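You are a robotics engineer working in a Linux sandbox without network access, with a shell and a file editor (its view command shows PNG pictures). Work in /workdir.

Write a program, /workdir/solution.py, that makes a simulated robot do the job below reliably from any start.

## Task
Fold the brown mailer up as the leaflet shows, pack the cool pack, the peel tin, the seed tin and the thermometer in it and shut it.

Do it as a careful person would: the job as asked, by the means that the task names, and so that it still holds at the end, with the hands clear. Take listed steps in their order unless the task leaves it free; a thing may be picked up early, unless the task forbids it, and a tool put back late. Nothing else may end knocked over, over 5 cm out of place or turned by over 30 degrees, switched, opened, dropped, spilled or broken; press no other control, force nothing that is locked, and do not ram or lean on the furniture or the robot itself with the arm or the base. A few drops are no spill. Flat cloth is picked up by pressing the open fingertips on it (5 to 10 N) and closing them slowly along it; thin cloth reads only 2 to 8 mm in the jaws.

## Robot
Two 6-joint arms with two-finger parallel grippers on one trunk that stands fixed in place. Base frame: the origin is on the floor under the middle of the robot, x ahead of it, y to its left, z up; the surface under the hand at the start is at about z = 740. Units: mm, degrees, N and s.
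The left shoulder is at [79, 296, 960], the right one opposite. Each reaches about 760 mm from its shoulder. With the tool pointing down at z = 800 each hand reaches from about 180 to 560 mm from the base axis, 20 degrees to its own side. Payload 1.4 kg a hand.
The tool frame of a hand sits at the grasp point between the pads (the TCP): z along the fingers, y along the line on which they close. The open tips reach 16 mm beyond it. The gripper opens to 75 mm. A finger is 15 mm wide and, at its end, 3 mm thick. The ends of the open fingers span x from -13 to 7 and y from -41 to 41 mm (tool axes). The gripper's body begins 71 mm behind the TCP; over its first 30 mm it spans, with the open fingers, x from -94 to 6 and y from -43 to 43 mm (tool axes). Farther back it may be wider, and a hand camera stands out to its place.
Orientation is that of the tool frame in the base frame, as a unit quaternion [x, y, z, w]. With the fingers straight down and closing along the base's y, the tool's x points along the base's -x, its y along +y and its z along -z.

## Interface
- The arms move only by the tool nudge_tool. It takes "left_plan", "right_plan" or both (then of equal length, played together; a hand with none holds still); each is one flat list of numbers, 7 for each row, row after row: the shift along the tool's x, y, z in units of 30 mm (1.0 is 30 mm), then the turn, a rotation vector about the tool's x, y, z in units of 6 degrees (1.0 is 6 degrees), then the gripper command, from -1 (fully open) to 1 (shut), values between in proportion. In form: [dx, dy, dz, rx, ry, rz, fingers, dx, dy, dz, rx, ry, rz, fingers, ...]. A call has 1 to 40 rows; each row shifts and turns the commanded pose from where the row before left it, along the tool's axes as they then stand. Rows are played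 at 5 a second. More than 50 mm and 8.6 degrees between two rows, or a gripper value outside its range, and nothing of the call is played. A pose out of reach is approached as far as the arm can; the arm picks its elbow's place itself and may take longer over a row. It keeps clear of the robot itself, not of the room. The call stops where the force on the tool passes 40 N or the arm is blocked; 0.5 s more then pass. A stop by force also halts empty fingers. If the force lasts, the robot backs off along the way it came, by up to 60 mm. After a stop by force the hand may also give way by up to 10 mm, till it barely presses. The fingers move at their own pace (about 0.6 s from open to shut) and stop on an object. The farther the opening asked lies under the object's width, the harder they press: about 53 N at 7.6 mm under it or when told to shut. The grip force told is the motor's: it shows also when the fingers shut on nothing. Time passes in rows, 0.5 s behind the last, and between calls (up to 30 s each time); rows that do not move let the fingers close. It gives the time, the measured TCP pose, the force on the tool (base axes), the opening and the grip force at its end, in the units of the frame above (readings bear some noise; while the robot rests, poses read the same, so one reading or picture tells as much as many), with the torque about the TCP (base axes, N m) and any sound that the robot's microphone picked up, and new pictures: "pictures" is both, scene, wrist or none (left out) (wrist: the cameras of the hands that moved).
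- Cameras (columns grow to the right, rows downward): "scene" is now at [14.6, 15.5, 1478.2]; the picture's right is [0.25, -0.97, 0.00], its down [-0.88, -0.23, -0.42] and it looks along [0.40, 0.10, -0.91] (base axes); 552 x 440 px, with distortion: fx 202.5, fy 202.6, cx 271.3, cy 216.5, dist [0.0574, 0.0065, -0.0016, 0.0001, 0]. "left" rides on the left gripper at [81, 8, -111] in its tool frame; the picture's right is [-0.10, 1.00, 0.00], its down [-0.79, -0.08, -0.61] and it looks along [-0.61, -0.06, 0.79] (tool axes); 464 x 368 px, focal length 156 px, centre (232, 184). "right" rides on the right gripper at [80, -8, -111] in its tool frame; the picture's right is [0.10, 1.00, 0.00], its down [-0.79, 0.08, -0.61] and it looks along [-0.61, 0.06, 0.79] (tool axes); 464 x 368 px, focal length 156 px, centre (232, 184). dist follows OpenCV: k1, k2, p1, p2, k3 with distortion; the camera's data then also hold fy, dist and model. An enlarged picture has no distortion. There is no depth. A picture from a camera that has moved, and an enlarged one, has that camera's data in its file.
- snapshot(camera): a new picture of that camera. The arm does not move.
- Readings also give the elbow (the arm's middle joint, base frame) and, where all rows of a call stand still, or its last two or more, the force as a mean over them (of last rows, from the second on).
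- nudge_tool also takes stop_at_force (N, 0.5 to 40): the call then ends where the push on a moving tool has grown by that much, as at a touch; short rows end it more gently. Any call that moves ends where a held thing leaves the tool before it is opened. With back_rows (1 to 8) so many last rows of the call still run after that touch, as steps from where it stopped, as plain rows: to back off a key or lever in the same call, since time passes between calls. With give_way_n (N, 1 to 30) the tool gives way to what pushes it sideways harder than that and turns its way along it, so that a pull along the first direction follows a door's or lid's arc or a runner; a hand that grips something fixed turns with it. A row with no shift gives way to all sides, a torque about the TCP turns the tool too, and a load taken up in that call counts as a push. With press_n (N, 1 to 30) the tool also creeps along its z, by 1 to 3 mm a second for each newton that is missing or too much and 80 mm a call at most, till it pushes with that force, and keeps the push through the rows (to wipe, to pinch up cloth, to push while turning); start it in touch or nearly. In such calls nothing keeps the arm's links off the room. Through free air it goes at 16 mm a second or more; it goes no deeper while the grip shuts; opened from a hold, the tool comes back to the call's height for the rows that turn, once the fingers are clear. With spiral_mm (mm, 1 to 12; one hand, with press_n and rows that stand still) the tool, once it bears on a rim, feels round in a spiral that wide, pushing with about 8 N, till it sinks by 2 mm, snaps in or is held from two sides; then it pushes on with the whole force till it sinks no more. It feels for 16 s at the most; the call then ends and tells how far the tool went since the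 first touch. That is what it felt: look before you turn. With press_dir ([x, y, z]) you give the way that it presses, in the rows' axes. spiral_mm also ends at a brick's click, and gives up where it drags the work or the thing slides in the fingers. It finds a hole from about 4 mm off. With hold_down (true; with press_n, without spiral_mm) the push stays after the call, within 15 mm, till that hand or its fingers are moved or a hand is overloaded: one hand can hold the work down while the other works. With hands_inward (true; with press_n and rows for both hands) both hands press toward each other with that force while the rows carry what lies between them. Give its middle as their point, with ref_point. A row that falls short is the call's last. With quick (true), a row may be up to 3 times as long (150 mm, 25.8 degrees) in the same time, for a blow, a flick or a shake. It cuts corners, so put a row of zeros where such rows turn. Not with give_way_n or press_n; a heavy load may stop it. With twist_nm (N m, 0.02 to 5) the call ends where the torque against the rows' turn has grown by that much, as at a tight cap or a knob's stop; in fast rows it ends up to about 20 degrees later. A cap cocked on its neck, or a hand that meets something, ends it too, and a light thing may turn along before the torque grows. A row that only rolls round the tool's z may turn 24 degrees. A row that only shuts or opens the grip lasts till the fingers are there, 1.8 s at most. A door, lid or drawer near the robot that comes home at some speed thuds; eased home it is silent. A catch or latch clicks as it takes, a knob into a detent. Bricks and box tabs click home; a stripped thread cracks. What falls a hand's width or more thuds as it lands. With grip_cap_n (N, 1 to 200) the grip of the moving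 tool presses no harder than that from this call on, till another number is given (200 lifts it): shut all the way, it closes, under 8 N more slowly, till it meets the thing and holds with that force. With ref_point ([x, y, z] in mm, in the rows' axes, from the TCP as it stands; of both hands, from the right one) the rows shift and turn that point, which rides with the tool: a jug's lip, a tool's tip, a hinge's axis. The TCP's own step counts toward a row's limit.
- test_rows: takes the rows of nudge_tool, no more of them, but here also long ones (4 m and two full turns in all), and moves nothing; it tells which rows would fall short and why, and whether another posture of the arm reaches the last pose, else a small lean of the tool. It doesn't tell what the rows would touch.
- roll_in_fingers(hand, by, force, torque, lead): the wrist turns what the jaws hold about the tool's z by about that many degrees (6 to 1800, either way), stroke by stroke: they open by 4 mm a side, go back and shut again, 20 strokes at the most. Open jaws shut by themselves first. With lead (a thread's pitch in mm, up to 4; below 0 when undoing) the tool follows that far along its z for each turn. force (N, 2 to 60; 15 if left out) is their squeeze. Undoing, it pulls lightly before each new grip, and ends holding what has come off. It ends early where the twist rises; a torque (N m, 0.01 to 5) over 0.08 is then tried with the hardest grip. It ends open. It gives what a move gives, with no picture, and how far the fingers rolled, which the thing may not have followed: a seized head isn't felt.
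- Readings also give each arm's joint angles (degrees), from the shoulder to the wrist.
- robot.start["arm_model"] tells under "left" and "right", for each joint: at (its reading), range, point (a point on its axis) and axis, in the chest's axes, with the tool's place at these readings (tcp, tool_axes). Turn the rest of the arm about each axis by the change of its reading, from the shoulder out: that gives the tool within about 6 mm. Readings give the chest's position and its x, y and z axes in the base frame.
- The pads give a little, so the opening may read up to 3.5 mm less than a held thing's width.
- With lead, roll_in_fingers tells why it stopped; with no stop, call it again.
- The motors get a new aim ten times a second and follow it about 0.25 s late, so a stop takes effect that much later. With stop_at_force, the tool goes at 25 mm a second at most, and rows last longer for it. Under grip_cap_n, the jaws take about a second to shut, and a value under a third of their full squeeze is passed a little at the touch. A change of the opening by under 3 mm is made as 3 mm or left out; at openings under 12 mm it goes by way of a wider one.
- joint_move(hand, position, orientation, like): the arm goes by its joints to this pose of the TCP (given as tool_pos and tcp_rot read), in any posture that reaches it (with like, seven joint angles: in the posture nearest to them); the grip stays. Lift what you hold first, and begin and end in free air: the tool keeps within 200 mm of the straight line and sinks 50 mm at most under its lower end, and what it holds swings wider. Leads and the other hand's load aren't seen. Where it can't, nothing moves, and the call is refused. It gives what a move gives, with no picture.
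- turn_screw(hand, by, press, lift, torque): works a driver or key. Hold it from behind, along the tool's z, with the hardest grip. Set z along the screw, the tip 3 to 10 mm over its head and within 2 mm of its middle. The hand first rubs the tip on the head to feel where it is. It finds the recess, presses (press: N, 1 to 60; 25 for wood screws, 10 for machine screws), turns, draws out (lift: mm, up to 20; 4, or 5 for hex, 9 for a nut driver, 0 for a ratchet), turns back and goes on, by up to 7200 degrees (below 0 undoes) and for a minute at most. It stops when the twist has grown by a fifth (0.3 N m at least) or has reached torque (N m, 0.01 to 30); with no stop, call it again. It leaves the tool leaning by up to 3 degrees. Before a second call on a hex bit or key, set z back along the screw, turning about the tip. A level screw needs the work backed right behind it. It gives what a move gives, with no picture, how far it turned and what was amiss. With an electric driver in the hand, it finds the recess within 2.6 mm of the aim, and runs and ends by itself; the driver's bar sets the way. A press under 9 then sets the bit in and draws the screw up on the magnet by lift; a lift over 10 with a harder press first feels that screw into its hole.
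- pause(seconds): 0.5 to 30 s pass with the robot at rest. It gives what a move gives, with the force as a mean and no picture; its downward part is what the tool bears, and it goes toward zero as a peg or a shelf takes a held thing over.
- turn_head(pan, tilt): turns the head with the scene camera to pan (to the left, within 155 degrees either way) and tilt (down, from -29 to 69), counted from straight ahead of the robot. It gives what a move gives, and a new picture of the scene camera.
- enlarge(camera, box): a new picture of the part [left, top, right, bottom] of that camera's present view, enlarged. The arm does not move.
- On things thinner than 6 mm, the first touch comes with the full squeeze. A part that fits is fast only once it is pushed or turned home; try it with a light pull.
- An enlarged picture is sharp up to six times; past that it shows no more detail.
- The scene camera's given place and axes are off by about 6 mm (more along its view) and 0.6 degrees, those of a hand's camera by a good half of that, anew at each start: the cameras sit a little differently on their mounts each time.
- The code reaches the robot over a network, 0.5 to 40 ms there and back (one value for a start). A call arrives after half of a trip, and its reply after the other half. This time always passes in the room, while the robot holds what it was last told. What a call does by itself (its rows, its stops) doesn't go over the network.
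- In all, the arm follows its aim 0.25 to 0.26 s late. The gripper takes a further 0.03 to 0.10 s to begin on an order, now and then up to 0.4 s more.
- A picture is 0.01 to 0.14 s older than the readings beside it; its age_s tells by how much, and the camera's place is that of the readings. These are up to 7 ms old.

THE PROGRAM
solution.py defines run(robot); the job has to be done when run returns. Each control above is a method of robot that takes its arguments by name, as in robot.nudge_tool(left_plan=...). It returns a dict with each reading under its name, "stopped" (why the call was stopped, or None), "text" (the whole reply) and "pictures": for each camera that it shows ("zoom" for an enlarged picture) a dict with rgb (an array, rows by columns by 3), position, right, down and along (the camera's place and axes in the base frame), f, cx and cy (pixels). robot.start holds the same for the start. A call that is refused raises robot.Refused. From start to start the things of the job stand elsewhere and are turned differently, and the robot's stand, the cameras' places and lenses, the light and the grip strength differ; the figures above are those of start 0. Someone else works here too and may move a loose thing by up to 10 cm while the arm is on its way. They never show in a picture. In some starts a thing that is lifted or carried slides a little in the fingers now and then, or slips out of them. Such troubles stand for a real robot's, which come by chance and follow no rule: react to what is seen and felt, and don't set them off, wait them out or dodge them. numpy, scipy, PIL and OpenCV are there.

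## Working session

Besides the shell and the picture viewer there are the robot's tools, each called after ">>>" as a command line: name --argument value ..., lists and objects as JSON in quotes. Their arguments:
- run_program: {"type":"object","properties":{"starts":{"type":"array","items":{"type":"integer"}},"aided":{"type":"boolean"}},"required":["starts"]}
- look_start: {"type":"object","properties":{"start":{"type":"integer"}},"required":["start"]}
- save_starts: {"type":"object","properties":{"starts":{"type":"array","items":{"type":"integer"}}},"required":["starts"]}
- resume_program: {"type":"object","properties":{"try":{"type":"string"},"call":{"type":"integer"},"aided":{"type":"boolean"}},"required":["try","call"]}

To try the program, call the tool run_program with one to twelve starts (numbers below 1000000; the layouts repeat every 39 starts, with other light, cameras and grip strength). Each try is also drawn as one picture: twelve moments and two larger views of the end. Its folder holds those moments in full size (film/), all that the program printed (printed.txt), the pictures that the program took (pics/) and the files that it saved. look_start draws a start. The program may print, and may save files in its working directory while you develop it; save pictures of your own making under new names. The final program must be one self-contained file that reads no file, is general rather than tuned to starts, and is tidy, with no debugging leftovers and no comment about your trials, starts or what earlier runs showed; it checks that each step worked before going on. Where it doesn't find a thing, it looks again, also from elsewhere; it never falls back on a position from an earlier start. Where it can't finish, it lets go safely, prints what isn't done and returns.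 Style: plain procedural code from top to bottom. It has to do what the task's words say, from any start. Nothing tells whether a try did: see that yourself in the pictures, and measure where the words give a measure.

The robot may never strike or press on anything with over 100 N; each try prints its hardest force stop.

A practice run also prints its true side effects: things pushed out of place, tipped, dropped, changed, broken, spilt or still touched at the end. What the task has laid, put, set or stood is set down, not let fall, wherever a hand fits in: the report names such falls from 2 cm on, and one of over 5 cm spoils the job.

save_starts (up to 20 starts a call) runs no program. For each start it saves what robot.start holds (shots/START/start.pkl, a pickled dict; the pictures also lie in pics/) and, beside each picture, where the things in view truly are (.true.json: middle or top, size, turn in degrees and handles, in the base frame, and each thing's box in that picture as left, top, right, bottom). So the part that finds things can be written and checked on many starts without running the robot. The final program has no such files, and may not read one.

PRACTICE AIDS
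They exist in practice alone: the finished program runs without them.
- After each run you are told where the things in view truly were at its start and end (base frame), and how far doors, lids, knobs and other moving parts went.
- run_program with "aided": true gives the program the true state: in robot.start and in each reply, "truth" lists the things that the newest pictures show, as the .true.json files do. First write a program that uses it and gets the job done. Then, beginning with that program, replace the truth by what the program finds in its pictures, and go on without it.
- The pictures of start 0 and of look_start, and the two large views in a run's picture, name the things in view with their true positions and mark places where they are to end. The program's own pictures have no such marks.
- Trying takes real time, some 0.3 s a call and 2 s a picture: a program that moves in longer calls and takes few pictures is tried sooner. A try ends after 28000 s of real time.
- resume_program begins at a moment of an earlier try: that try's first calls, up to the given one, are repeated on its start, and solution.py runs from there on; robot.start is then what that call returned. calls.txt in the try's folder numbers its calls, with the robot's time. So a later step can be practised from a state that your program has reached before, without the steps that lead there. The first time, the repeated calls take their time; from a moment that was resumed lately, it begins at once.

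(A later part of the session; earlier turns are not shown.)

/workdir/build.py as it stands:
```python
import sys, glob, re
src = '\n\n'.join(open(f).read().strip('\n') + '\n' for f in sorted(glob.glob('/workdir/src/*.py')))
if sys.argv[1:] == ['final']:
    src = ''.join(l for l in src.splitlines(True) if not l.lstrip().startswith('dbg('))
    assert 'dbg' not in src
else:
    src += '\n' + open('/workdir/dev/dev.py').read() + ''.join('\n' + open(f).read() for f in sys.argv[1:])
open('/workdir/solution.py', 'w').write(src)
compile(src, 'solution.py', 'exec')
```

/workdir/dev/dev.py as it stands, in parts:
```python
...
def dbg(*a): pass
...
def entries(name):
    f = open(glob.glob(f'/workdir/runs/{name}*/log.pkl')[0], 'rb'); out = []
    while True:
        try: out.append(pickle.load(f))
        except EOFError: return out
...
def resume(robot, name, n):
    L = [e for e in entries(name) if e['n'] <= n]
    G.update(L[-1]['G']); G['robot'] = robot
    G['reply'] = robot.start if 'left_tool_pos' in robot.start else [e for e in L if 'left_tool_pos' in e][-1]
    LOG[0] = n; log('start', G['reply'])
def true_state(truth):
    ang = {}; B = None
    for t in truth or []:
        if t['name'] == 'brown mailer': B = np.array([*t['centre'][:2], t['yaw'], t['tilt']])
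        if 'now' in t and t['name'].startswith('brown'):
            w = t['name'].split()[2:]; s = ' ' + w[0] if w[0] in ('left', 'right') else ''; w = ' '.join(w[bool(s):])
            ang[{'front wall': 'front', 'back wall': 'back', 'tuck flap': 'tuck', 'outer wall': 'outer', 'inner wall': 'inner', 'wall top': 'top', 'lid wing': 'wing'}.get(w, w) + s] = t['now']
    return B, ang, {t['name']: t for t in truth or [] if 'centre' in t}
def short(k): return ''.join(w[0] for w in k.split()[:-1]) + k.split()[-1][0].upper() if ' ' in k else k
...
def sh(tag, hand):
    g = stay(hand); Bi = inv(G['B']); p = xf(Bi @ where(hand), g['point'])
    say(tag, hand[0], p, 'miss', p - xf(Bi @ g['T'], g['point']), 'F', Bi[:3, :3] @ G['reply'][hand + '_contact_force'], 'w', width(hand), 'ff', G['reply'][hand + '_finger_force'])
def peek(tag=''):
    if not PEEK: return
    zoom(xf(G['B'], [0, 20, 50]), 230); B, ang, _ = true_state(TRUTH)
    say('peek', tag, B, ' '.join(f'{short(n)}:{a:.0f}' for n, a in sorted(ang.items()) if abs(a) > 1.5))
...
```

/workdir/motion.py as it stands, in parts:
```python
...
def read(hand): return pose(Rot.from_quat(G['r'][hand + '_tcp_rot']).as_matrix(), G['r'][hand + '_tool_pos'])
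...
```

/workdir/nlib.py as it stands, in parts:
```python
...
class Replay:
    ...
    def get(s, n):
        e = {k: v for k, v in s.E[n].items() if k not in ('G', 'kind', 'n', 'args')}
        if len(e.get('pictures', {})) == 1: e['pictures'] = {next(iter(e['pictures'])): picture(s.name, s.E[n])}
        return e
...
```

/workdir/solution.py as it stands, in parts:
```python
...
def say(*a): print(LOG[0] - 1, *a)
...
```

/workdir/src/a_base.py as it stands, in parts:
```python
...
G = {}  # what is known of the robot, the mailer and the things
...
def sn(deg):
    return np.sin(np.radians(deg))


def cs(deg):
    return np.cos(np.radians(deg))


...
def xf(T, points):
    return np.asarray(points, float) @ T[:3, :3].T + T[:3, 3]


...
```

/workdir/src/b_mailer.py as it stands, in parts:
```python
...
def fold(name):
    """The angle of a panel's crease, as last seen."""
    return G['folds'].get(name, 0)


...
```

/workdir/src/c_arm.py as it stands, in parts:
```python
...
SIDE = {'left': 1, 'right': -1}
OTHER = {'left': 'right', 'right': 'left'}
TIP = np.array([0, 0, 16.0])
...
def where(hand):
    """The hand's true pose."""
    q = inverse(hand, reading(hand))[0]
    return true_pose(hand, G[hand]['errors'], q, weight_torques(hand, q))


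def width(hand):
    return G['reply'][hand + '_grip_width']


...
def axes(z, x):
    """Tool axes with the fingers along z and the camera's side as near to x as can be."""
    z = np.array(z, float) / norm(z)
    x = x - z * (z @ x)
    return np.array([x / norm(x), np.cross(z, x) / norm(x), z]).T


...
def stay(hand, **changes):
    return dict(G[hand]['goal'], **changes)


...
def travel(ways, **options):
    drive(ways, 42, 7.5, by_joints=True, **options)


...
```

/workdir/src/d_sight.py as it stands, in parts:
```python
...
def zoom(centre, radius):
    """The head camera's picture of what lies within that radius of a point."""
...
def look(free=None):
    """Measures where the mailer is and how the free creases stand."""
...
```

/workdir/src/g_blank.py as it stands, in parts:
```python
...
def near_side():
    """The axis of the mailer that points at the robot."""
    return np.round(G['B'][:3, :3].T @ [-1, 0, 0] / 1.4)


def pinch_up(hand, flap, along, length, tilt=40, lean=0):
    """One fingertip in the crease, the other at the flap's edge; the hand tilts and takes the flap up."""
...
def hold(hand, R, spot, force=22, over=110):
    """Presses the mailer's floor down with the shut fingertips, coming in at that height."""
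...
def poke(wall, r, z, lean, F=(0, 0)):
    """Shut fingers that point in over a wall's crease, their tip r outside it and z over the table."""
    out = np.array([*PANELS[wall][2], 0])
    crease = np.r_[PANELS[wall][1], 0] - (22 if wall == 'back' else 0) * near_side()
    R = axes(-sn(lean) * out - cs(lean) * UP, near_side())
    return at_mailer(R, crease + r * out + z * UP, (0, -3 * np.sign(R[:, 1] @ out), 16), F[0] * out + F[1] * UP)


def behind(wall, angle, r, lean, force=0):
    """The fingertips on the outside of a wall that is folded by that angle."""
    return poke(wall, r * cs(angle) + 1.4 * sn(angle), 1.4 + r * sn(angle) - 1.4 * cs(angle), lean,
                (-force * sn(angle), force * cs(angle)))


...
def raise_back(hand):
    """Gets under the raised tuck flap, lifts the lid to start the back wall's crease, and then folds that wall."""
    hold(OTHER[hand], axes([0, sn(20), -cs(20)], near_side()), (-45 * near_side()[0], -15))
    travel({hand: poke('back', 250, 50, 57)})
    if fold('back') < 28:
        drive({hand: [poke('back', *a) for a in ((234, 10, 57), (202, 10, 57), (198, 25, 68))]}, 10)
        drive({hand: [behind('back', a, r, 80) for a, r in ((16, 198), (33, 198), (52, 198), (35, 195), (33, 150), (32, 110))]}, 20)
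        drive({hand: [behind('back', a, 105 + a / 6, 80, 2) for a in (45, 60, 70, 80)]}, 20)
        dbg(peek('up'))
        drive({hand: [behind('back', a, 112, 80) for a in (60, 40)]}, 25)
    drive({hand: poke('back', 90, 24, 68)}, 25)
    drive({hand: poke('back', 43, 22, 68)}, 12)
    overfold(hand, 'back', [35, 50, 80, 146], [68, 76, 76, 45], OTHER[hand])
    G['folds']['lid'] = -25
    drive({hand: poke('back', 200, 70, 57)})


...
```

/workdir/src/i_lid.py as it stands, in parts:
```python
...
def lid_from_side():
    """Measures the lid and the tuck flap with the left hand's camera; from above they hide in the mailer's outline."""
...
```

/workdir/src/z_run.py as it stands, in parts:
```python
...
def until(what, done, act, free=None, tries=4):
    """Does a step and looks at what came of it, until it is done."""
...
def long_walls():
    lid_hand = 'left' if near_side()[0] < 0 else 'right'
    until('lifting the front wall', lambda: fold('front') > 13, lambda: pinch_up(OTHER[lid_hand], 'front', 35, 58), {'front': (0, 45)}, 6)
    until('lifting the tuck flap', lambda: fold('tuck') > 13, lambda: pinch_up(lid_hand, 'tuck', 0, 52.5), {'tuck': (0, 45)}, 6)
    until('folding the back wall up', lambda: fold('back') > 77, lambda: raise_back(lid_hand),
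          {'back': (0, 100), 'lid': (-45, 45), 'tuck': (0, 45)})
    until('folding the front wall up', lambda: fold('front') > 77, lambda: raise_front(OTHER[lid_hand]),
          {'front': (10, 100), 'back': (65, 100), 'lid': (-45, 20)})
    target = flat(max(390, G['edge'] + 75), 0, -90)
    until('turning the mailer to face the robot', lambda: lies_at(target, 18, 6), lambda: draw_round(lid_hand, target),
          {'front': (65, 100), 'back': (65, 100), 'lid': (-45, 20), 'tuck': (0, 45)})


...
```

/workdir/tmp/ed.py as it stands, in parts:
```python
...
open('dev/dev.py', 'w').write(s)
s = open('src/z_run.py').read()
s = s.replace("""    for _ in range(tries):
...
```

```bash
cd /workdir && cat > lg.sh <<'E'
# condensed log: lg.sh run from to
f=runs/$1/say.txt; [ -f $f ] || f=runs/$1/printed.txt
grep -v " near \| holds \| in hand \| down \| grip \| score \| true \[" $f | awk -v a=${2:-0} -v b=${3:-9999} '$1>=a && $1<=b' | cut -c1-190 | sed 's/ err \[[^]]*\] tilt 0//; s/  */ /g; s/array(//g; s/, 2.8\])//g; s/stopped in row//; s/; the commanded.*//; s/the held thing left the tool/left/' | cut -c1-140
E
sh lg.sh 079_start14 0 345 | grep -v "MARK mov\|calibrated"; echo; sh lg.sh 079_start22 0 445 | grep -v "MARK mov\|calibrated"
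```

```text
6 look [486. -67. 143.] 
6 MARK finding out where the hands are t=5
29 look [486. -67. 143.] 
32 look [487. -74. 143.] 
52 look [487. -74. 143.] 
69 look [487. -74. 143.] 
86 look [487. -74. 143.] 
87 MARK sliding the blank into place t=135
87 slide [389.7 68. 158.2] {'left': [ 50. , -90. , 'right': [-45. , 250. }
87 TILTED left 2
88 TILTED left 2
88 TILTED left 2
88 TILTED left 2
89 TILTED left 2
93 look [421. 46. 152.] 
93 slide [ 364.8 60.2 -172. ] {'left': [-50. , -90. , 'right': [-45. , 250. }
99 look [390. 64. 176.] 
99 MARK finding out where the hands are t=161
126 look [390. 64. 176.] 
129 look [390. 66. 176.] 
129 MARK lifting the front wall t=208
132 pinch -3.7 l [ 36.4 -90. -1. ] miss [ 1.4 -4.6 -2.4] F [-2.3 -1.6 18.6] w 54.9 ff 8.1
136 tilted 40 50.7
142 look [391. 73. 176.] front:14/17
142 MARK lifting the tuck flap t=235
145 pinch -3.7 r [ 1.8 254.1 -0.4] miss [ 1.8 3.9 -1.8] F [-1.4 3.3 15.2] w 50.4 ff 12.1
150 tilted 40 48.4
152 STOPPED  6 (right hand): left
159 look [393. 76. 175.] tuck:24/22
159 MARK folding the back wall up t=265
179 look [393. 85. 176.] back:85 lid:-28/-26 tuck:20/17
179 MARK folding the front wall up t=312
180 TILTED right 20
188 TILTED right 20
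192 look [392. 80. 176.] front:85/87 back:84 lid:-28/-26
192 MARK turning the mailer to face the robot t=357
192 TILTED right 20
193 TILTED right 4
194 TILTED right 2
195 TILTED right 2
196 TILTED right 2
201 look [393. -3. -90.] front:88 back:81 lid:-29 tuck:19
201 MARK folding the right ears in t=382
216 look [393. -4. -90.] front:80 back:75 lid:-23 feR:81/84 beR:83/82
216 MARK folding the left ears in t=430
231 look [394. -4. -90.] front:79 back:75 lid:-24 feL:85/88 beL:83/84
231 MARK lifting the right inner wall t=479
236 pinch -3.7 r [190.7 -14.1 -1.4] miss [ 5. -4.1 -1.2] F [ 1.5 -6.1 27.3] w 55.4 ff 7.7
241 tilted 32 47.2
247 look [394. -5. -90.] iR:19/18
247 MARK folding the right side wall t=513
261 top r [ 77. -13.7 52.4] miss [ 1.9 0.3 -2. ] F [-0.4 -1.7 7.9] w 25.5 ff 1.7
266 240 r [ 75.3 -12.4 28.9] miss [ 0.1 1.6 -1.5] F [ 0.4 -0.5 -0.2] w 19.9 ff 1.8
267 STOPPED  5 (right hand): left
268 shut r [ 85. -12.8 32.8] miss [ 0. 1.2 -0.2] F [-4.1 5.2 -4.7] w 9.4 ff 2.5
269 seat r [ 85.2 -15.3 19.8] miss [ 0.2 -1.3 -4.2] F [ 2.4 -3.3 3.9] w 9.5 ff 3.1
273 heard click, click
273 press r [ 89.3 -17.5 60.2] miss [ 1.1 -3.5 -1.8] F [ 1.4 -2.6 24.3] w 0.0 ff 44.0
280 look [394. -4. -90.] front:89 back:87 lid:-26 feR:81/90 oR:88/90 tR:81/84 iR:96/96
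280 MARK lifting the left inner wall t=578
283 pinch -3.7 l [-191.5 -14.4 -1.2] miss [-5.8 -4.4 -2.6] F [-2.1 -2. 22. ] w 50.1 ff 8.1
286 tilted 32 46.0
292 look [393. -4. -91.] feR:81/90 iL:16/17
292 MARK folding the left side wall t=610
300 top l [-79.3 -15.3 50. ] miss [-4.2 -1.3 -4.3] F [ 0.1 -1.6 5.6] w 25.1 ff 1.2
305 240 l [-74.2 -13.9 29.7] miss [ 1. 0.1 -0.6] F [1.3 3.8 0.1] w 21.1 ff 13.1
306 shut l [-84. -13.7 32.6] miss [ 1. 0.3 -0.4] F [ 3.2 4.1 -3.4] w 11.1 ff 13.2
307 STOPPED  4 (left hand): left
307 heard click, click
308 seat l [-86.2 -14.3 20. ] miss [-1.2 -0.3 -4. ] F [0.1 0.4 6.5] w 9.5 ff 4.7
312 press l [-91. -16.7 59. ] miss [-2.8 -2.7 -3. ] F [-1.1 -2. 25.7] w 0.0 ff 43.7
319 look [394. -4. -91.] front:91 back:88 lid:-24 feR:81/90 oL:89/90 tL:82/93 iL:96/87
319 MARK packing the cool pack t=664
324 FAILED packing the cool pack a bad grip
328 look [394. -4. -91.] front:91 back:88 lid:-24 tuck:19 feR:81/90 beR:83/90 oR:88/90 tR:81/83 iR:96/96 feL:85/90 beL:83 oL:89/90 tL:82/93 
344 look [398. -10. -96.] front:91 back:88 lid:-24 tuck:19 feR:81/90 beR:83/90 oR:88/90 tR:81/83 iR:96/96 feL:85/90 beL:83 oL:89/90 tL:82/93
345 MARK packing the peel tin t=718

6 look [ 480. 124. -116.] 
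6 MARK finding out where the hands are t=5
29 look [ 480. 123. -116.] 
32 look [ 484. 125. -116.] 
53 look [ 484. 125. -116.] 
70 look [ 484. 125. -116.] 
74 MARK sliding the blank into place t=110
74 slide [ 443.4 92.4 -116.2] {'left': [-190. , -33. , 'right': [190. , 33. }
81 look [ 449. 98. -116.] 
81 slide [ 407.2 69.4 -128.2] {'left': [-190. , -33. , 'right': [118. , 85. }
87 look [ 418. 73. -125.] 
87 slide [ 370.9 41.9 -139.6] {'left': [-118. , -85. , 'right': [108. , 180. }
93 look [ 376. 45. -138.] 
93 slide [ 412.5 59.9 -177.7] {'left': [-118. , -85. , 'right': [ 45. , 250. }
96 TILTED left 2
99 look [ 386. 60. -169.] 
99 slide [425.1 59.3 172. ] {'left': [-50. , -90. , 'right': [-45. , 250. }
105 look [411. 58. 177.] 
105 MARK finding out where the hands are t=174
132 look [412. 58. 177.] 
135 look [413. 58. 177.] 
135 MARK lifting the front wall t=217
139 pinch -3.7 l [ 38.2 -88.5 -1.1] miss [ 3.2 -3. -0.5] F [-2.4 -1.5 19.4] w 58.5 ff 8.3
143 tilted 40 53.8
149 look [413. 57. 178.] front:20/22
149 MARK lifting the tuck flap t=243
153 pinch -3.7 r [ 1.1 251.9 -1.3] miss [ 1.1 1.7 -0.8] F [ 1.3 2.8 18. ] w 54.0 ff 10.2
157 tilted 40 48.2
163 look [414. 62. 177.] tuck:25/23
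163 MARK folding the back wall up t=270
184 look [411. 71. 178.] back:88 lid:-31/-27 tuck:21/17
184 MARK folding the front wall up t=318
185 TILTED right 20
194 TILTED right 20
198 look [410. 67. 178.] front:86/87 back:87 lid:-31/-27
198 MARK turning the mailer to face the robot t=362
198 TILTED right 20
199 TILTED right 4
200 TILTED right 2
201 TILTED right 2
202 TILTED right 2
207 look [419. -0. -90.] front:87 back:83 lid:-35 tuck:22
207 MARK folding the right ears in t=387
222 look [421. 2. -91.] front:81 back:76 lid:-33 feR:81/82 beR:85/86
222 MARK folding the left ears in t=436
238 look [422. 1. -91.] front:80 back:74 lid:-31 feL:83/86 beL:86/88
238 MARK lifting the right inner wall t=485
242 pinch -3.7 r [188.7 -13.7 -1.7] miss [ 2.9 -3.7 -1.4] F [ 2.5 -5.4 22.4] w 54.2 ff 11.4
245 tilted 32 49.5
251 look [423. 16. -92.] iR:17/16
251 MARK folding the right side wall t=517
265 top r [ 77.2 -12.9 51.4] miss [ 2.1 1.1 -3. ] F [ 0.4 -2.8 4.8] w 25.8 ff 1.6
270 240 r [75.5 -9.7 31.3] miss [0.3 4.3 1. ] F [-2.8 5.7 -0.2] w 18.8 ff 21.0
271 STOPPED  6 (right hand): left
272 shut r [ 85. -10.5 34. ] miss [0. 3.5 1. ] F [-1.2 3.7 -2.5] w 8.5 ff 52.6
273 seat r [ 86.2 -12.8 28.5] miss [1.2 1.2 4.5] F [ 2.6 -3.1 28. ] w 8.5 ff 53.0
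277 press r [ 82.7 -17.1 59.1] miss [-5.5 -3.1 -2.9] F [-0.8 -2.9 21.3] w 0.0 ff 39.9
284 look [425. 17. -91.] front:86 back:85 lid:-28 oR:49/52 tR:65/45 iR:42/63
291 240 r [ 78.7 -13.2 28.5] miss [ 3.5 0.8 -1.8] F [ 0.7 0.7 -3. ] w 19.0 ff 1.1
292 STOPPED  4 (right hand): left
293 shut r [ 87. -14.2 30.2] miss [ 2. -0.2 -2.8] F [ -5.9 7.8 -10.1] w 9.0 ff 6.7
294 heard click, click
294 seat r [ 87.3 -15.5 22.9] miss [ 2.3 -1.5 -1.1] F [ 1.9 -2.5 13.6] w 9.5 ff 8.8
298 press r [ 89.3 -16.8 58.6] miss [ 1.1 -2.8 -3.4] F [ 1.7 -2.6 20.4] w 0.0 ff 43.4
305 look [425. 17. -91.] front:90 back:89 lid:-31 feR:81/90 oR:89/90 tR:83/93 iR:95/86
305 MARK lifting the left inner wall t=625
308 pinch -3.7 l [-190.3 -16.3 -1.5] miss [-4.5 -6.3 -2.9] F [-0.7 -5.2 21.6] w 54.0 ff 8.3
311 tilted 32 49.5
317 look [426. 4. -90.] feR:81/90 tR:83/93 iR:95/87 iL:18/17
317 MARK folding the left side wall t=659
325 top l [-79.6 -14.9 51.1] miss [-4.6 -0.9 -3.3] F [-1.2 -3. 6.4] w 25.2 ff 1.8
330 240 l [-74.5 -13.1 30.9] miss [0.7 0.9 0.5] F [ 2.3 5.6 -1.4] w 20.5 ff 13.0
331 shut l [-81. -12.8 31.6] miss [ 4. 1.2 -1.4] F [ 2.2 5.5 -5.8] w 16.2 ff 39.5
332 seat l [-83.1 -14.7 26.8] miss [ 1.9 -0.7 2.8] F [-3.3 -3.1 27.5] w 14.0 ff 56.5
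336 press l [-90.1 -18. 59.3] miss [-1.9 -4. -2.7] F [-2.5 -4.1 24.2] w 0.0 ff 43.8
341 look [426. 4. -90.] front:90 back:89 lid:-29 feR:81/90 tR:83/93 iR:95/87 oL:54/48 tL:7/56 iL:92/48
348 240 l [-76.4 -14.3 29.7] miss [-1.2 -0.3 -0.6] F [ 1.8 4.2 -2.5] w 17.8 ff 3.7
349 STOPPED  5 (left hand): left
350 shut l [-85.5 -15.7 32.2] miss [-0.5 -1.7 -0.8] F [1.2 3.1 0.4] w 10.0 ff 3.1
351 STOPPED  4 (left hand): left
351 heard click, click
352 seat l [-87. -18.3 18.8] miss [-2. -4.3 -5.2] F [-1.7 -2.2 2.7] w 9.5 ff 0.9
356 press l [-90.8 -17.2 58.3] miss [-2.6 -3.2 -3.7] F [-0.3 -2.5 25.9] w 0.0 ff 43.9
363 look [427. 4. -90.] front:90 back:90 lid:-29 feR:81/90 tR:83/92 iR:95/87 oL:89/90 tL:82/93 iL:94/87
363 MARK packing the cool pack t=758
379 look [428. 4. -90.] front:90 back:90 lid:-29 tuck:22 feR:81/90 beR:85 oR:89/90 tR:83/92 iR:95/87 feL:83/90 beL:86 oL:89/90 tL:82/93 iL:9
380 MARK packing the peel tin t=796
393 look [430. -1. -94.] front:90 back:90 lid:-29 tuck:22 feR:81/90 beR:85/90 oR:89/90 tR:83/92 iR:95/87 feL:83/90 beL:86 oL:89/90 tL:82/93 
394 MARK packing the seed tin t=820
410 look [430. -1. -94.] front:90 back:90 lid:-29 tuck:22 feR:81/90 beR:85/90 oR:89/90 tR:83/92 iR:95/87 feL:83/90 beL:86 oL:89/90 tL:82/93 
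411 MARK packing the thermometer t=846
427 look [430. -1. -94.] front:90 back:90 lid:-29 tuck:22 feR:81/90 beR:85/90 oR:89/90 tR:83/92 iR:95/87 feL:83/90 beL:86 oL:89/90 tL:82/93 
428 MARK folding the right wing t=872
428 TILTED left 14
429 TILTED left 6
430 TILTED left 6
431 top l [-17.5 115.3 167.5] miss [ 0.5 -0.1 -2.1] F [ 0.2 10.7 2. ] w 2.0 ff 57.4
431 TILTED left 6
435 look [430. 1. -93.] err [-3.4 -0.5 -0.4] tilt 1 lid:13/14 feR:81/90 tR:83/92 iR:95/87 tL:82/93
445 look [430. 1. -93.] tuck:21 feR:81/90 tR:83/92 iR:95/87 wR:102/98 tL:82/92
445 MARK folding the left wing t=915
```

```bash
cd /workdir && cat >> dev/dev.py <<'E'
SPLIT = [False]
_drive = drive
def drive(ways, *a, **k):
    if not SPLIT[0] or k.get('by_joints'): return _drive(ways, *a, **k)
    ways = {h: w if isinstance(w, list) else [w] for h, w in ways.items()}
    SPLIT[0] = False
    try:
        for i in range(max(map(len, ways.values()))):
            _drive({h: w[min(i, len(w) - 1)] for h, w in ways.items()}, *a, **k)
            zoom(xf(G['B'], [0, 60, 40]), 260); B, ang, _ = true_state(TRUTH); h = list(ways)[0]; g = stay(h); Bi = inv(G['B']); p = xf(Bi @ where(h), g['point'])
            say(h[0], p.round(), 'miss', (p - xf(Bi @ g['T'], g['point'])).round(), 'F', (Bi[:3, :3] @ G['reply'][h + '_contact_force']).round(), 'w %.0f ff %.0f' % (width(h), G['reply'][h + '_finger_force']),
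                B, ' '.join(f'{short(n)}:{a:.0f}' for n, a in sorted(ang.items()) if n in WATCH))
    finally: SPLIT[0] = True
WATCH = ['back', 'lid', 'tuck']
E
cat > tmp/r1.py <<'E'
PEEK = True
def run(robot):
    resume(robot, '079_start0', 150)
    look({'tuck': (0, 45)})
    hand = 'left'
    hold(OTHER[hand], axes([0, sn(20), -cs(20)], near_side()), (-45 * near_side()[0], -15))
    travel({hand: poke('back', 250, 50, 57)})
    SPLIT[0] = True
    drive({hand: [poke('back', *a) for a in ((234, 10, 57), (202, 10, 57), (198, 25, 68))]}, 10)
    drive({hand: [behind('back', a, r, 80) for a, r in ((10, 198), (16, 198), (22, 198), (33, 198))]}, 20)
E
python3 build.py tmp/r1.py
```

```text
(no output)
```

>>> resume_program --try "079_start0" --call 150 --aided true

```text
start 0: the program ran to its end; ended at 262 s after 20 calls; force stops 0; side effects: post box is still touched; post box flap is still touched; picture: runs/080_start0/film.png
truly, at the start (base frame, mm): brown mailer middle [357.0, 28.0, 741.0], turned 11.0 degrees; cool pack middle [332.0, 492.0, 749.0], turned -48.0 degrees; brown mailer inside top [356.0, 32.0, 743.0], turned 11.0 degrees; peel tin middle [208.0, 375.0, 749.0], turned 32.0 degrees; seed tin middle [401.0, -174.0, 749.0], turned 23.0 degrees; thermometer middle [270.0, -282.0, 748.0], turned 95.0 degrees; brown mailer lid middle [323.0, 194.0, 741.0], turned to -0.0 degrees (shut 90.0, open 0.0); brown mailer front wall middle [373.0, -56.0, 741.0], turned to 0.0 degrees (shut 90.0, open 0.0); brown mailer tuck flap middle [307.0, 273.0, 741.0], turned to -0.0 degrees (shut 90.0, open 0.0); brown mailer left front ear middle [261.0, -77.0, 741.0], turned to -0.0 degrees (shut 90.0, open 0.0); brown mailer right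 lid wing middle [424.0, 215.0, 741.0], turned to 0.0 degrees (shut 90.0, open 0.0); brown mailer left lid wing middle [222.0, 174.0, 741.0], turned to 0.0 degrees (shut 90.0, open 0.0); brown mailer back wall middle [340.0, 112.0, 741.0], turned to -0.0 degrees (shut 90.0, open 0.0); brown mailer left outer wall middle [236.0, 4.0, 741.0], turned to -0.0 degrees (shut 90.0, open 0.0); brown mailer left wall top middle [205.0, -3.0, 741.0], turned to -0.0 degrees (shut 90.0, open 0.0); brown mailer right front ear middle [486.0, -32.0, 741.0], turned to -0.0 degrees (shut 90.0, open 0.0)
truly, at the end (base frame, mm): brown mailer middle [349.0, -46.0, 741.0], turned -2.0 degrees; cool pack middle [332.0, 492.0, 749.0], turned -48.0 degrees; brown mailer inside top [349.0, -42.0, 743.0], turned -2.0 degrees; peel tin middle [208.0, 375.0, 749.0], turned 32.0 degrees; seed tin middle [534.0, -442.0, 749.0], turned 38.0 degrees; brown mailer tuck flap middle [357.0, 171.0, 835.0], turned to 40.6 degrees (shut 90.0, open 0.0); brown mailer right outer wall middle [471.0, -50.0, 741.0], turned to 0.0 degrees (shut 90.0, open 0.0); brown mailer front wall middle [345.0, -130.0, 750.0], turned to 17.0 degrees (shut 90.0, open 0.0); brown mailer right front ear middle [460.0, -133.0, 750.0], turned to 0.3 degrees (shut 90.0, open 0.0); brown mailer lid middle [355.0, 115.0, 784.0], turned to 12.3 degrees (shut 90.0, open 0.0); brown mailer back wall middle [352.0, 39.0, 750.0], turned to 16.4 degrees (shut 90.0, open 0.0); brown mailer right wall top middle [503.0, -52.0, 742.0], turned to -0.0 degrees (shut 90.0, open 0.0); brown mailer right back ear middle [467.0, 33.0, 749.0], turned to 0.0 degrees (shut 90.0, open 0.0); brown mailer right lid wing middle [458.0, 111.0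, 785.0], turned to 0.2 degrees (shut 90.0, open 0.0); brown mailer right inner wall middle [535.0, -53.0, 742.0], turned to 0.0 degrees (shut 90.0, open 0.0); brown mailer left lid wing middle [252.0, 119.0, 785.0], turned to 0.3 degrees (shut 90.0, open 0.0)
truly, parts that move: brown mailer lid turns from 90 (shut) to 0 (open) degrees: -0 at the start, -0.6 to 12.3 on the way, 12.3 at the end; brown mailer front wall turns from 90 (shut) to 0 (open) degrees: 0 at the start, 0 to 44.2 on the way, 17 at the end; brown mailer tuck flap turns from 90 (shut) to 0 (open) degrees: -0 at the start, -0 to 65.3 on the way, 40.6 at the end; brown mailer left front ear turns from 90 (shut) to 0 (open) degrees: -0 at the start, -0 to 0.1 on the way, 0.1 at the end; brown mailer right lid wing turns from 90 (shut) to 0 (open) degrees: 0 at the start, 0 to 0.2 on the way, 0.2 at the end; brown mailer left lid wing turns from 90 (shut) to 0 (open) degrees: 0 at the start, 0 to 0.3 on the way, 0.3 at the end; brown mailer back wall turns from 90 (shut) to 0 (open) degrees: -0 at the start, -0.4 to 16.4 on the way, 16.4 at the end; brown mailer left outer wall turns from 90 (shut) to 0 (open) degrees: -0 at the start, -0 to 0.3 on the way, 0 at the end
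151 look [346. -52.  -3.] err [-3.  -6.4 -1.1] tilt 0 tuck:35/35
158 l [ 21. 290.  10.] miss [-1. -0. -0.] F [-1.  1.  2.] w 0 ff 36 [349. -46.  -2.   0.] back:0 lid:0 tuck:35
160 l [ 20. 259.  10.] miss [-2.  0. -0.] F [ 4.  3. -4.] w 0 ff 37 [349. -46.  -2.   0.] back:0 lid:0 tuck:35
162 l [ 24. 257.  21.] miss [ 2.  2. -4.] F [-3. -2.  2.] w 0 ff 36 [349. -46.  -2.   0.] back:0 lid:0 tuck:35
164 l [ 33. 255.  35.] miss [11.  4.  0.] F [ 5. -7. 17.] w 0 ff 36 [349. -46.  -2.   0.] back:4 lid:3 tuck:35
166 l [ 27. 249.  52.] miss [ 5.  2. -2.] F [7. 1. 1.] w 0 ff 37 [349. -46.  -2.   0.] back:6 lid:5 tuck:36
168 l [ 20. 242.  71.] miss [-2.  2. -3.] F [ 3.  4. -4.] w 0 ff 37 [349. -46.  -2.   0.] back:9 lid:8 tuck:37
170 l [ 18. 225. 107.] miss [-4.  1. -1.] F [ 3.  5. -4.] w 0 ff 36 [349. -46.  -2.   0.] back:16 lid:12 tuck:41
```

```bash
cd /workdir && cat > tmp/q.py <<'E'
exec(open('/workdir/nlib.py').read())
E = entries('079_start0')
for e in E:
    if 150 <= e['n'] <= 171 and 'left_tool_pos' in e and e['kind'] != 'mark':
        G.update(e['G']); G['reply'] = e; Bi = inv(G['B'])
        print(e['n'], e['kind'], *[(h[0], xf(Bi @ where(h), TIP).round(), (Bi[:3, :3] @ e[h + '_contact_force']).round()) for h in SIDE], len(e['args'].get('left_plan', [])) // 7, e['stopped'])
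E
python3 tmp/q.py | sed 's/array//g; s/  */ /g'; ls runs/079_start0/film
```

```text
151 nudge_tool ('l', ([-70., 360., 151.]), ([ 1., -1., 0.])) ('r', ([ 49., -13., 111.]), ([-4., -2., -0.])) 0 None
152 nudge_tool ('l', ([-70., 360., 151.]), ([ 1., -0., 1.])) ('r', ([ 44., -13., 13.]), ([-2., -0., 2.])) 0 None
153 nudge_tool ('l', ([-70., 360., 151.]), ([ 2., -0., 0.])) ('r', ([ 42., -13., 1.]), ([ 2., -2., 15.])) 0 None
154 nudge_tool ('l', ([-70., 360., 151.]), ([ 2., -1., 1.])) ('r', ([ 42., -13., -0.]), ([ 1., -3., 20.])) 0 None
155 nudge_tool ('l', ([ 21., 313., 44.]), ([-4., -3., 1.])) ('r', ([ 42., -13., -0.]), ([ 1., -3., 20.])) 10 None
156 nudge_tool ('l', ([ 23., 259., 18.]), ([-3., -3., 2.])) ('r', ([ 42., -13., -0.]), ([ 1., -5., 20.])) 11 None
157 nudge_tool ('l', ([ 14., 151., 66.]), ([-2., 3., 3.])) ('r', ([ 42., -12., -0.]), ([ 1., -4., 20.])) 18 None
158 nudge_tool ('l', ([ 19., 79., 115.]), ([ 4., 0., -4.])) ('r', ([ 42., -12., -0.]), ([ 1., -4., 19.])) 8 None
159 nudge_tool ('l', ([ 21., 144., 69.]), ([ 0., -1., 1.])) ('r', ([ 42., -12., -0.]), ([ 1., -4., 20.])) 4 None
160 nudge_tool ('l', ([ 20., 146., 28.]), ([-4., -1., 4.])) ('r', ([ 42., -12., -0.]), ([ 1., -4., 20.])) 2 None
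161 nudge_tool ('l', ([ 16., 104., 20.]), ([ 2., 1., -2.])) ('r', ([ 42., -12., -0.]), ([ 1., -4., 20.])) 4 None
162 nudge_tool ('l', ([15., 22., 11.]), ([-5., 2., 3.])) ('r', ([ 42., -12., -0.]), ([ 2., -5., 20.])) 17 None
163 nudge_tool ('l', ([15., 23., 9.]), ([-3., 1., 2.])) ('r', ([ 49., -35., 83.]), ([-0., 0., -3.])) 0 None
164 nudge_tool ('l', ([11., 24., 3.]), ([0., 2., 9.])) ('r', ([ 46., -36., 83.]), ([-0., 1., -3.])) 1 None
165 pause ('l', ([11., 24., 2.]), ([1., 3., 7.])) ('r', ([ 47., -36., 84.]), ([ 1., 0., -1.])) 0 None
166 nudge_tool ('l', ([20., 72., 31.]), ([-2., 0., 4.])) ('r', ([ 47., -36., 84.]), ([ 1., 1., -2.])) 11 None
167 nudge_tool ('l', ([ 27., 110., 63.]), ([-0., -2., -3.])) ('r', ([ 47., -36., 84.]), ([ 2., 1., -2.])) 2 None
168 nudge_tool ('l', ([ 24., 258., 69.]), ([ 0., -0., -3.])) ('r', ([ 47., -35., 84.]), ([ 1., 0., -1.])) 5 None
169 nudge_tool ('l', ([-72., 357., 153.]), ([2., 2., 2.])) ('r', ([ -39., -259., 151.]), ([ 3., -0., 1.])) 9 None
171 nudge_tool ('l', ([-72., 360., 153.]), ([3., 1., 0.])) ('r', ([ 45., -14., 113.]), ([-6., -2., -1.])) 0 None
00_0s.png
01_29s.png
02_51s.png
03_78s.png
04_98s.png
05_124s.png
06_151s.png
07_206s.png
08_245s.png
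09_303s.png
10_355s.png
11_442s.png
```

View /workdir/runs/079_start0/film.png

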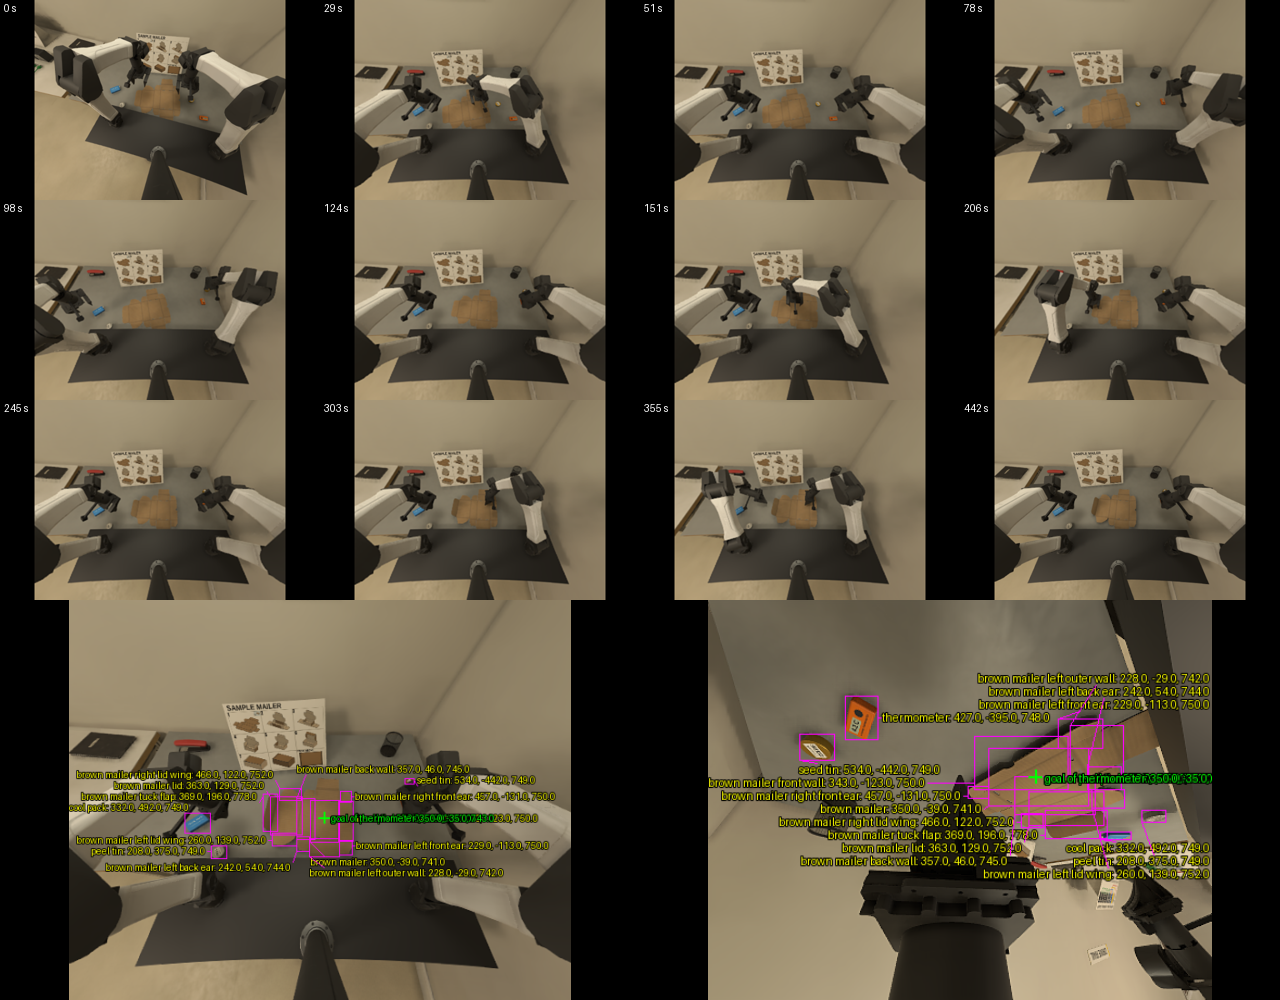

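```bash
cd /workdir && cat > tmp/r1.py <<'E'
PEEK = True
def run(robot):
    resume(robot, '079_start0', 150)
    look({'tuck': (0, 45)})
    hand = 'left'
    hold(OTHER[hand], axes([0, sn(20), -cs(20)], near_side()), (-45 * near_side()[0], -15))
    travel({hand: poke('back', 250, 50, 57)})
    drive({hand: [poke('back', *a) for a in ((234, 10, 57), (202, 10, 57), (198, 25, 68))]}, 10)
    sh('', hand); peek()
    drive({hand: [behind('back', a, r, 80) for a, r in ((16, 198), (33, 198))]}, 20)
    sh('', hand); peek()
    SPLIT[0] = True
    drive({hand: [behind('back', a, r, 80) for a, r in ((42, 198), (52, 198), (35, 195), (33, 150), (32, 110))]}, 20)
E
python3 build.py tmp/r1.py
```

```text
(no output)
```

>>> resume_program --try "079_start0" --call 150 --aided true

```text
start 0: the program ran to its end; ended at 264 s after 20 calls; force stops 0; side effects: post box is still touched; post box flap is still touched; picture: runs/081_start0/film.png
truly, at the start (base frame, mm): brown mailer middle [357.0, 28.0, 741.0], turned 11.0 degrees; cool pack middle [332.0, 492.0, 749.0], turned -48.0 degrees; brown mailer inside top [356.0, 32.0, 743.0], turned 11.0 degrees; peel tin middle [208.0, 375.0, 749.0], turned 32.0 degrees; seed tin middle [401.0, -174.0, 749.0], turned 23.0 degrees; thermometer middle [270.0, -282.0, 748.0], turned 95.0 degrees; brown mailer lid middle [323.0, 194.0, 741.0], turned to -0.0 degrees (shut 90.0, open 0.0); brown mailer front wall middle [373.0, -56.0, 741.0], turned to 0.0 degrees (shut 90.0, open 0.0); brown mailer tuck flap middle [307.0, 273.0, 741.0], turned to -0.0 degrees (shut 90.0, open 0.0); brown mailer left front ear middle [261.0, -77.0, 741.0], turned to -0.0 degrees (shut 90.0, open 0.0); brown mailer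 right lid wing middle [424.0, 215.0, 741.0], turned to 0.0 degrees (shut 90.0, open 0.0); brown mailer left lid wing middle [222.0, 174.0, 741.0], turned to 0.0 degrees (shut 90.0, open 0.0); brown mailer back wall middle [340.0, 112.0, 741.0], turned to -0.0 degrees (shut 90.0, open 0.0); brown mailer left outer wall middle [236.0, 4.0, 741.0], turned to -0.0 degrees (shut 90.0, open 0.0); brown mailer left wall top middle [205.0, -3.0, 741.0], turned to -0.0 degrees (shut 90.0, open 0.0); brown mailer right front ear middle [486.0, -32.0, 741.0], turned to -0.0 degrees (shut 90.0, open 0.0)
truly, at the end (base frame, mm): brown mailer middle [349.0, -45.0, 741.0], turned -2.0 degrees; cool pack middle [332.0, 492.0, 749.0], turned -48.0 degrees; brown mailer inside top [349.0, -41.0, 743.0], turned -2.0 degrees; peel tin middle [208.0, 375.0, 749.0], turned 32.0 degrees; thermometer middle [427.0, -395.0, 748.0], turned -179.0 degrees; brown mailer lid middle [356.0, 124.0, 742.0], turned to -3.1 degrees (shut 90.0, open 0.0); brown mailer tuck flap middle [358.0, 182.0, 767.0], turned to 82.5 degrees (shut 90.0, open 0.0); brown mailer front wall middle [345.0, -129.0, 750.0], turned to 17.0 degrees (shut 90.0, open 0.0); brown mailer right outer wall middle [471.0, -50.0, 742.0], turned to 0.0 degrees (shut 90.0, open 0.0); brown mailer right front ear middle [460.0, -133.0, 750.0], turned to 0.3 degrees (shut 90.0, open 0.0); brown mailer back wall middle [352.0, 40.0, 743.0], turned to 2.0 degrees (shut 90.0, open 0.0); brown mailer right lid wing middle [459.0, 121.0, 743.0], turned to 0.2 degrees (shut 90.0, open 0.0); brown mailer right wall top middle [503.0, -52.0, 742.0], turned to -0.0 degrees (shut 90.0, open 0.0); brown mailer right back ear middle [467.0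, 34.0, 742.0], turned to 0.0 degrees (shut 90.0, open 0.0); brown mailer left lid wing middle [252.0, 129.0, 743.0], turned to 0.3 degrees (shut 90.0, open 0.0); brown mailer right inner wall middle [535.0, -53.0, 742.0], turned to 0.0 degrees (shut 90.0, open 0.0)
truly, parts that move: brown mailer lid turns from 90 (shut) to 0 (open) degrees: -0 at the start, -3.1 to 13.1 on the way, -3.1 at the end; brown mailer front wall turns from 90 (shut) to 0 (open) degrees: 0 at the start, 0 to 17 on the way, 17 at the end; brown mailer tuck flap turns from 90 (shut) to 0 (open) degrees: -0 at the start, -0 to 116.1 on the way, 82.5 at the end; brown mailer left front ear turns from 90 (shut) to 0 (open) degrees: -0 at the start, -0 to 0.1 on the way, 0.1 at the end; brown mailer right lid wing turns from 90 (shut) to 0 (open) degrees: 0 at the start, 0 to 0.2 on the way, 0.2 at the end; brown mailer left lid wing turns from 90 (shut) to 0 (open) degrees: 0 at the start, 0 to 0.3 on the way, 0.3 at the end; brown mailer back wall turns from 90 (shut) to 0 (open) degrees: -0 at the start, -0 to 33.8 on the way, 2 at the end; brown mailer left outer wall turns from 90 (shut) to 0 (open) degrees: -0 at the start, -0 to -0 on the way, 0 at the end
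151 look [346. -52.  -3.] err [-3.  -6.4 -1.1] tilt 0 tuck:35/35
157  l [ 23.5 257.8  21.2] miss [ 1.5  3.3 -3.8] F [-3.  -2.8  2.2] w 0.0 ff 37.1
158 peek  [349. -46.  -2.   0.] front:17 tuck:35
159  l [ 19.4 224.4 105.4] miss [-2.6  1.1 -2.6] F [ 4.1  4.6 -3.9] w 0.0 ff 36.2
160 peek  [349. -46.  -2.   0.] back:16 front:17 lid:12 tuck:40
162 l [ 18. 205. 130.] miss [-4.  0. -2.] F [ 4.  6. -3.] w 0 ff 36 [349. -46.  -2.   0.] back:24 lid:13 tuck:44
164 l [ 17. 181. 156.] miss [-5.  1. -1.] F [ 3.  5. -3.] w 0 ff 36 [349. -46.  -2.   0.] back:34 lid:13 tuck:45
166 l [ 22. 218. 114.] miss [-0.  1.  2.] F [-2. -2.  2.] w 0 ff 37 [349. -46.  -2.   0.] back:22 lid:7 tuck:47
168 l [ 16. 184.  91.] miss [-6.  1.  9.] F [ 1.  6. -2.] w 0 ff 36 [349. -46.  -2.   0.] back:18 lid:7 tuck:116
170 l [ 15. 151.  69.] miss [-7.  0. 10.] F [-1.  4.  1.] w 0 ff 36 [349. -45.  -2.   0.] back:2 lid:-3 tuck:82
```

```bash
cd /workdir && python3 - <<'E'
s = open('src/g_blank.py').read()
old = s[s.index("        drive({hand: [poke('back', *a) for a in ((234, 10, 57)"):s.index("        drive({hand: [behind('back', a, 105 + a / 6")]
new = """        r = 167.5 + 31 * cs(fold('tuck'))
        drive({hand: [poke('back', *a) for a in ((234, 10, 57), (r + 5, 10, 57), (r + 1, 27, 68))]}, 10)
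        drive({hand: [behind('back', a, r + 1, 80) for a in (17, 32, 46, 60, 40, 20)]}, 20)
        drive({hand: [poke('back', r, 34, 72), poke('back', 152, 28, 72)]}, 15)  # under the lid, which by now stands by itself
        dbg(peek('under'))
        drive({hand: [behind('back', a, r, 80) for a, r in ((23, 152), (33, 150), (32, 110))]}, 20)
"""
s = s.replace(old, new)
open('src/g_blank.py', 'w').write(s)
s = open('src/z_run.py').read()
s = s.replace("lambda: fold('tuck') > 13, lambda: pinch_up(lid_hand, 'tuck', 0, 52.5), {'tuck': (0, 45)}, 6)", "lambda: fold('tuck') > 15, lambda: pinch_up(lid_hand, 'tuck', 0, 52.5), {'tuck': (0, 60)}, 6)")
s = s.replace("'tuck': (0, 45)}", "'tuck': (0, 60)}")
open('src/z_run.py', 'w').write(s)
E
cat > tmp/r1.py <<'E'
PEEK = True
def run(robot):
    if robot.start['time'] < 300:
        resume(robot, '079_start0', 150)
        look({'tuck': (0, 45)})
        until('folding the back wall up', lambda: fold('back') > 77, lambda: raise_back('left'), {'back': (0, 100), 'lid': (-45, 45), 'tuck': (0, 60)}, 1)
    else:
        resume(robot, '079_start22', 472)
        look({'lid': (-30, 40), 'tuck': (0, 80)})
        until('shutting the lid', lambda: lid_from_side() > 85, shut_lid, {'lid': (-10, 91), 'tuck': (30, 100)}, 1)
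E
cat >> dev/dev.py <<'E'
E
sed -i 's/^def run(robot):$/def run0(robot):/' tmp/r1.py; cat >> tmp/r1.py <<'E'
def run(robot):
    try: run0(robot)
    except Unfinished as w: print('no', w)
E
python3 build.py tmp/r1.py
```

```text
(no output)
```

>>> resume_program --try "079_start0" --call 150 --aided true

```text
start 0: the program ran to its end; ended at 295 s after 26 calls; force stops 0; side effects: none; picture: runs/082_start0/film.png
truly, at the start (base frame, mm): brown mailer middle [357.0, 28.0, 741.0], turned 11.0 degrees; cool pack middle [332.0, 492.0, 749.0], turned -48.0 degrees; brown mailer inside top [356.0, 32.0, 743.0], turned 11.0 degrees; peel tin middle [208.0, 375.0, 749.0], turned 32.0 degrees; seed tin middle [401.0, -174.0, 749.0], turned 23.0 degrees; thermometer middle [270.0, -282.0, 748.0], turned 95.0 degrees; brown mailer lid middle [323.0, 194.0, 741.0], turned to -0.0 degrees (shut 90.0, open 0.0); brown mailer front wall middle [373.0, -56.0, 741.0], turned to 0.0 degrees (shut 90.0, open 0.0); brown mailer tuck flap middle [307.0, 273.0, 741.0], turned to -0.0 degrees (shut 90.0, open 0.0); brown mailer left front ear middle [261.0, -77.0, 741.0], turned to -0.0 degrees (shut 90.0, open 0.0); brown mailer right lid wing middle [424.0, 215.0, 741.0], turned to 0.0 degrees (shut 90.0, open 0.0); brown mailer left lid wing middle [222.0, 174.0, 741.0], turned to 0.0 degrees (shut 90.0, open 0.0); brown mailer back wall middle [340.0, 112.0, 741.0], turned to -0.0 degrees (shut 90.0, open 0.0); brown mailer left outer wall middle [236.0, 4.0, 741.0], turned to -0.0 degrees (shut 90.0, open 0.0); brown mailer left wall top middle [205.0, -3.0, 741.0], turned to -0.0 degrees (shut 90.0, open 0.0); brown mailer right front ear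 middle [486.0, -32.0, 741.0], turned to -0.0 degrees (shut 90.0, open 0.0)
truly, at the end (base frame, mm): brown mailer middle [344.0, -59.0, 741.0], turned -3.0 degrees; cool pack middle [332.0, 492.0, 749.0], turned -48.0 degrees; brown mailer inside top [345.0, -55.0, 743.0], turned -3.0 degrees; peel tin middle [208.0, 375.0, 749.0], turned 32.0 degrees; seed tin middle [534.0, -442.0, 749.0], turned 38.0 degrees; thermometer middle [427.0, -395.0, 748.0], turned -179.0 degrees; brown mailer front wall middle [340.0, -143.0, 750.0], turned to 17.2 degrees (shut 90.0, open 0.0); brown mailer left front ear middle [225.0, -136.0, 750.0], turned to 0.1 degrees (shut 90.0, open 0.0); brown mailer tuck flap middle [351.0, 66.0, 917.0], turned to 26.7 degrees (shut 90.0, open 0.0); brown mailer right front ear middle [455.0, -148.0, 750.0], turned to 0.3 degrees (shut 90.0, open 0.0); brown mailer left lid wing middle [246.0, 40.0, 846.0], turned to 0.3 degrees (shut 90.0, open 0.0); brown mailer lid middle [349.0, 34.0, 845.0], turned to -25.6 degrees (shut 90.0, open 0.0); brown mailer left outer wall middle [222.0, -53.0, 742.0], turned to 0.4 degrees (shut 90.0, open 0.0); brown mailer left wall top middle [190.0, -51.0, 742.0], turned to -0.1 degrees (shut 90.0, open 0.0); brown mailer left inner wall middle [158.0, -50.0, 742.0], turned to -0.0 degrees (shut 90.0, open 0.0); brown mailer right lid wing middle [452.0, 29.0, 846.0], turned to -0.7 degrees (shut 90.0, open 0.0)
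truly, parts that move: brown mailer lid turns from 90 (shut) to 0 (open) degrees: -0 at the start, -49.9 to 6.7 on the way, -25.6 at the end; brown mailer front wall turns from 90 (shut) to 0 (open) degrees: 0 at the start, 0 to 17.2 on the way, 17.2 at the end; brown mailer tuck flap turns from 90 (shut) to 0 (open) degrees: -0 at the start, -0 to 35.2 on the way, 26.7 at the end; brown mailer left front ear turns from 90 (shut) to 0 (open) degrees: -0 at the start, -0 to 0.1 on the way, 0.1 at the end; brown mailer right lid wing turns from 90 (shut) to 0 (open) degrees: 0 at the start, -7.2 to 2.5 on the way, -0.7 at the end; brown mailer left lid wing turns from 90 (shut) to 0 (open) degrees: 0 at the start, 0 to 0.3 on the way, 0.3 at the end; brown mailer back wall turns from 90 (shut) to 0 (open) degrees: -0 at the start, -0 to 146.9 on the way, 82.9 at the end; brown mailer left outer wall turns from 90 (shut) to 0 (open) degrees: -0 at the start, -0 to 0.4 on the way, 0.4 at the end
151 look [346. -52.  -3.] err [-3.  -6.4 -1.1] tilt 0 tuck:35/35
151 MARK folding the back wall up t=245
160 peek under [349. -45.  -2.   0.] back:14 front:17 tuck:35
163 peek up [349. -45.  -2.   0.] back:76 front:17 lid:7 tuck:34
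171 peek peak [345. -55.  -3.   0.] back:147 beL:-26 beR:-26 front:17 lid:-50 tuck:16
176 look [343. -65.  -4.] err [-1.3 -6.1 -0.7] tilt 0 back:85 lid:-28/-26 tuck:26/27
```

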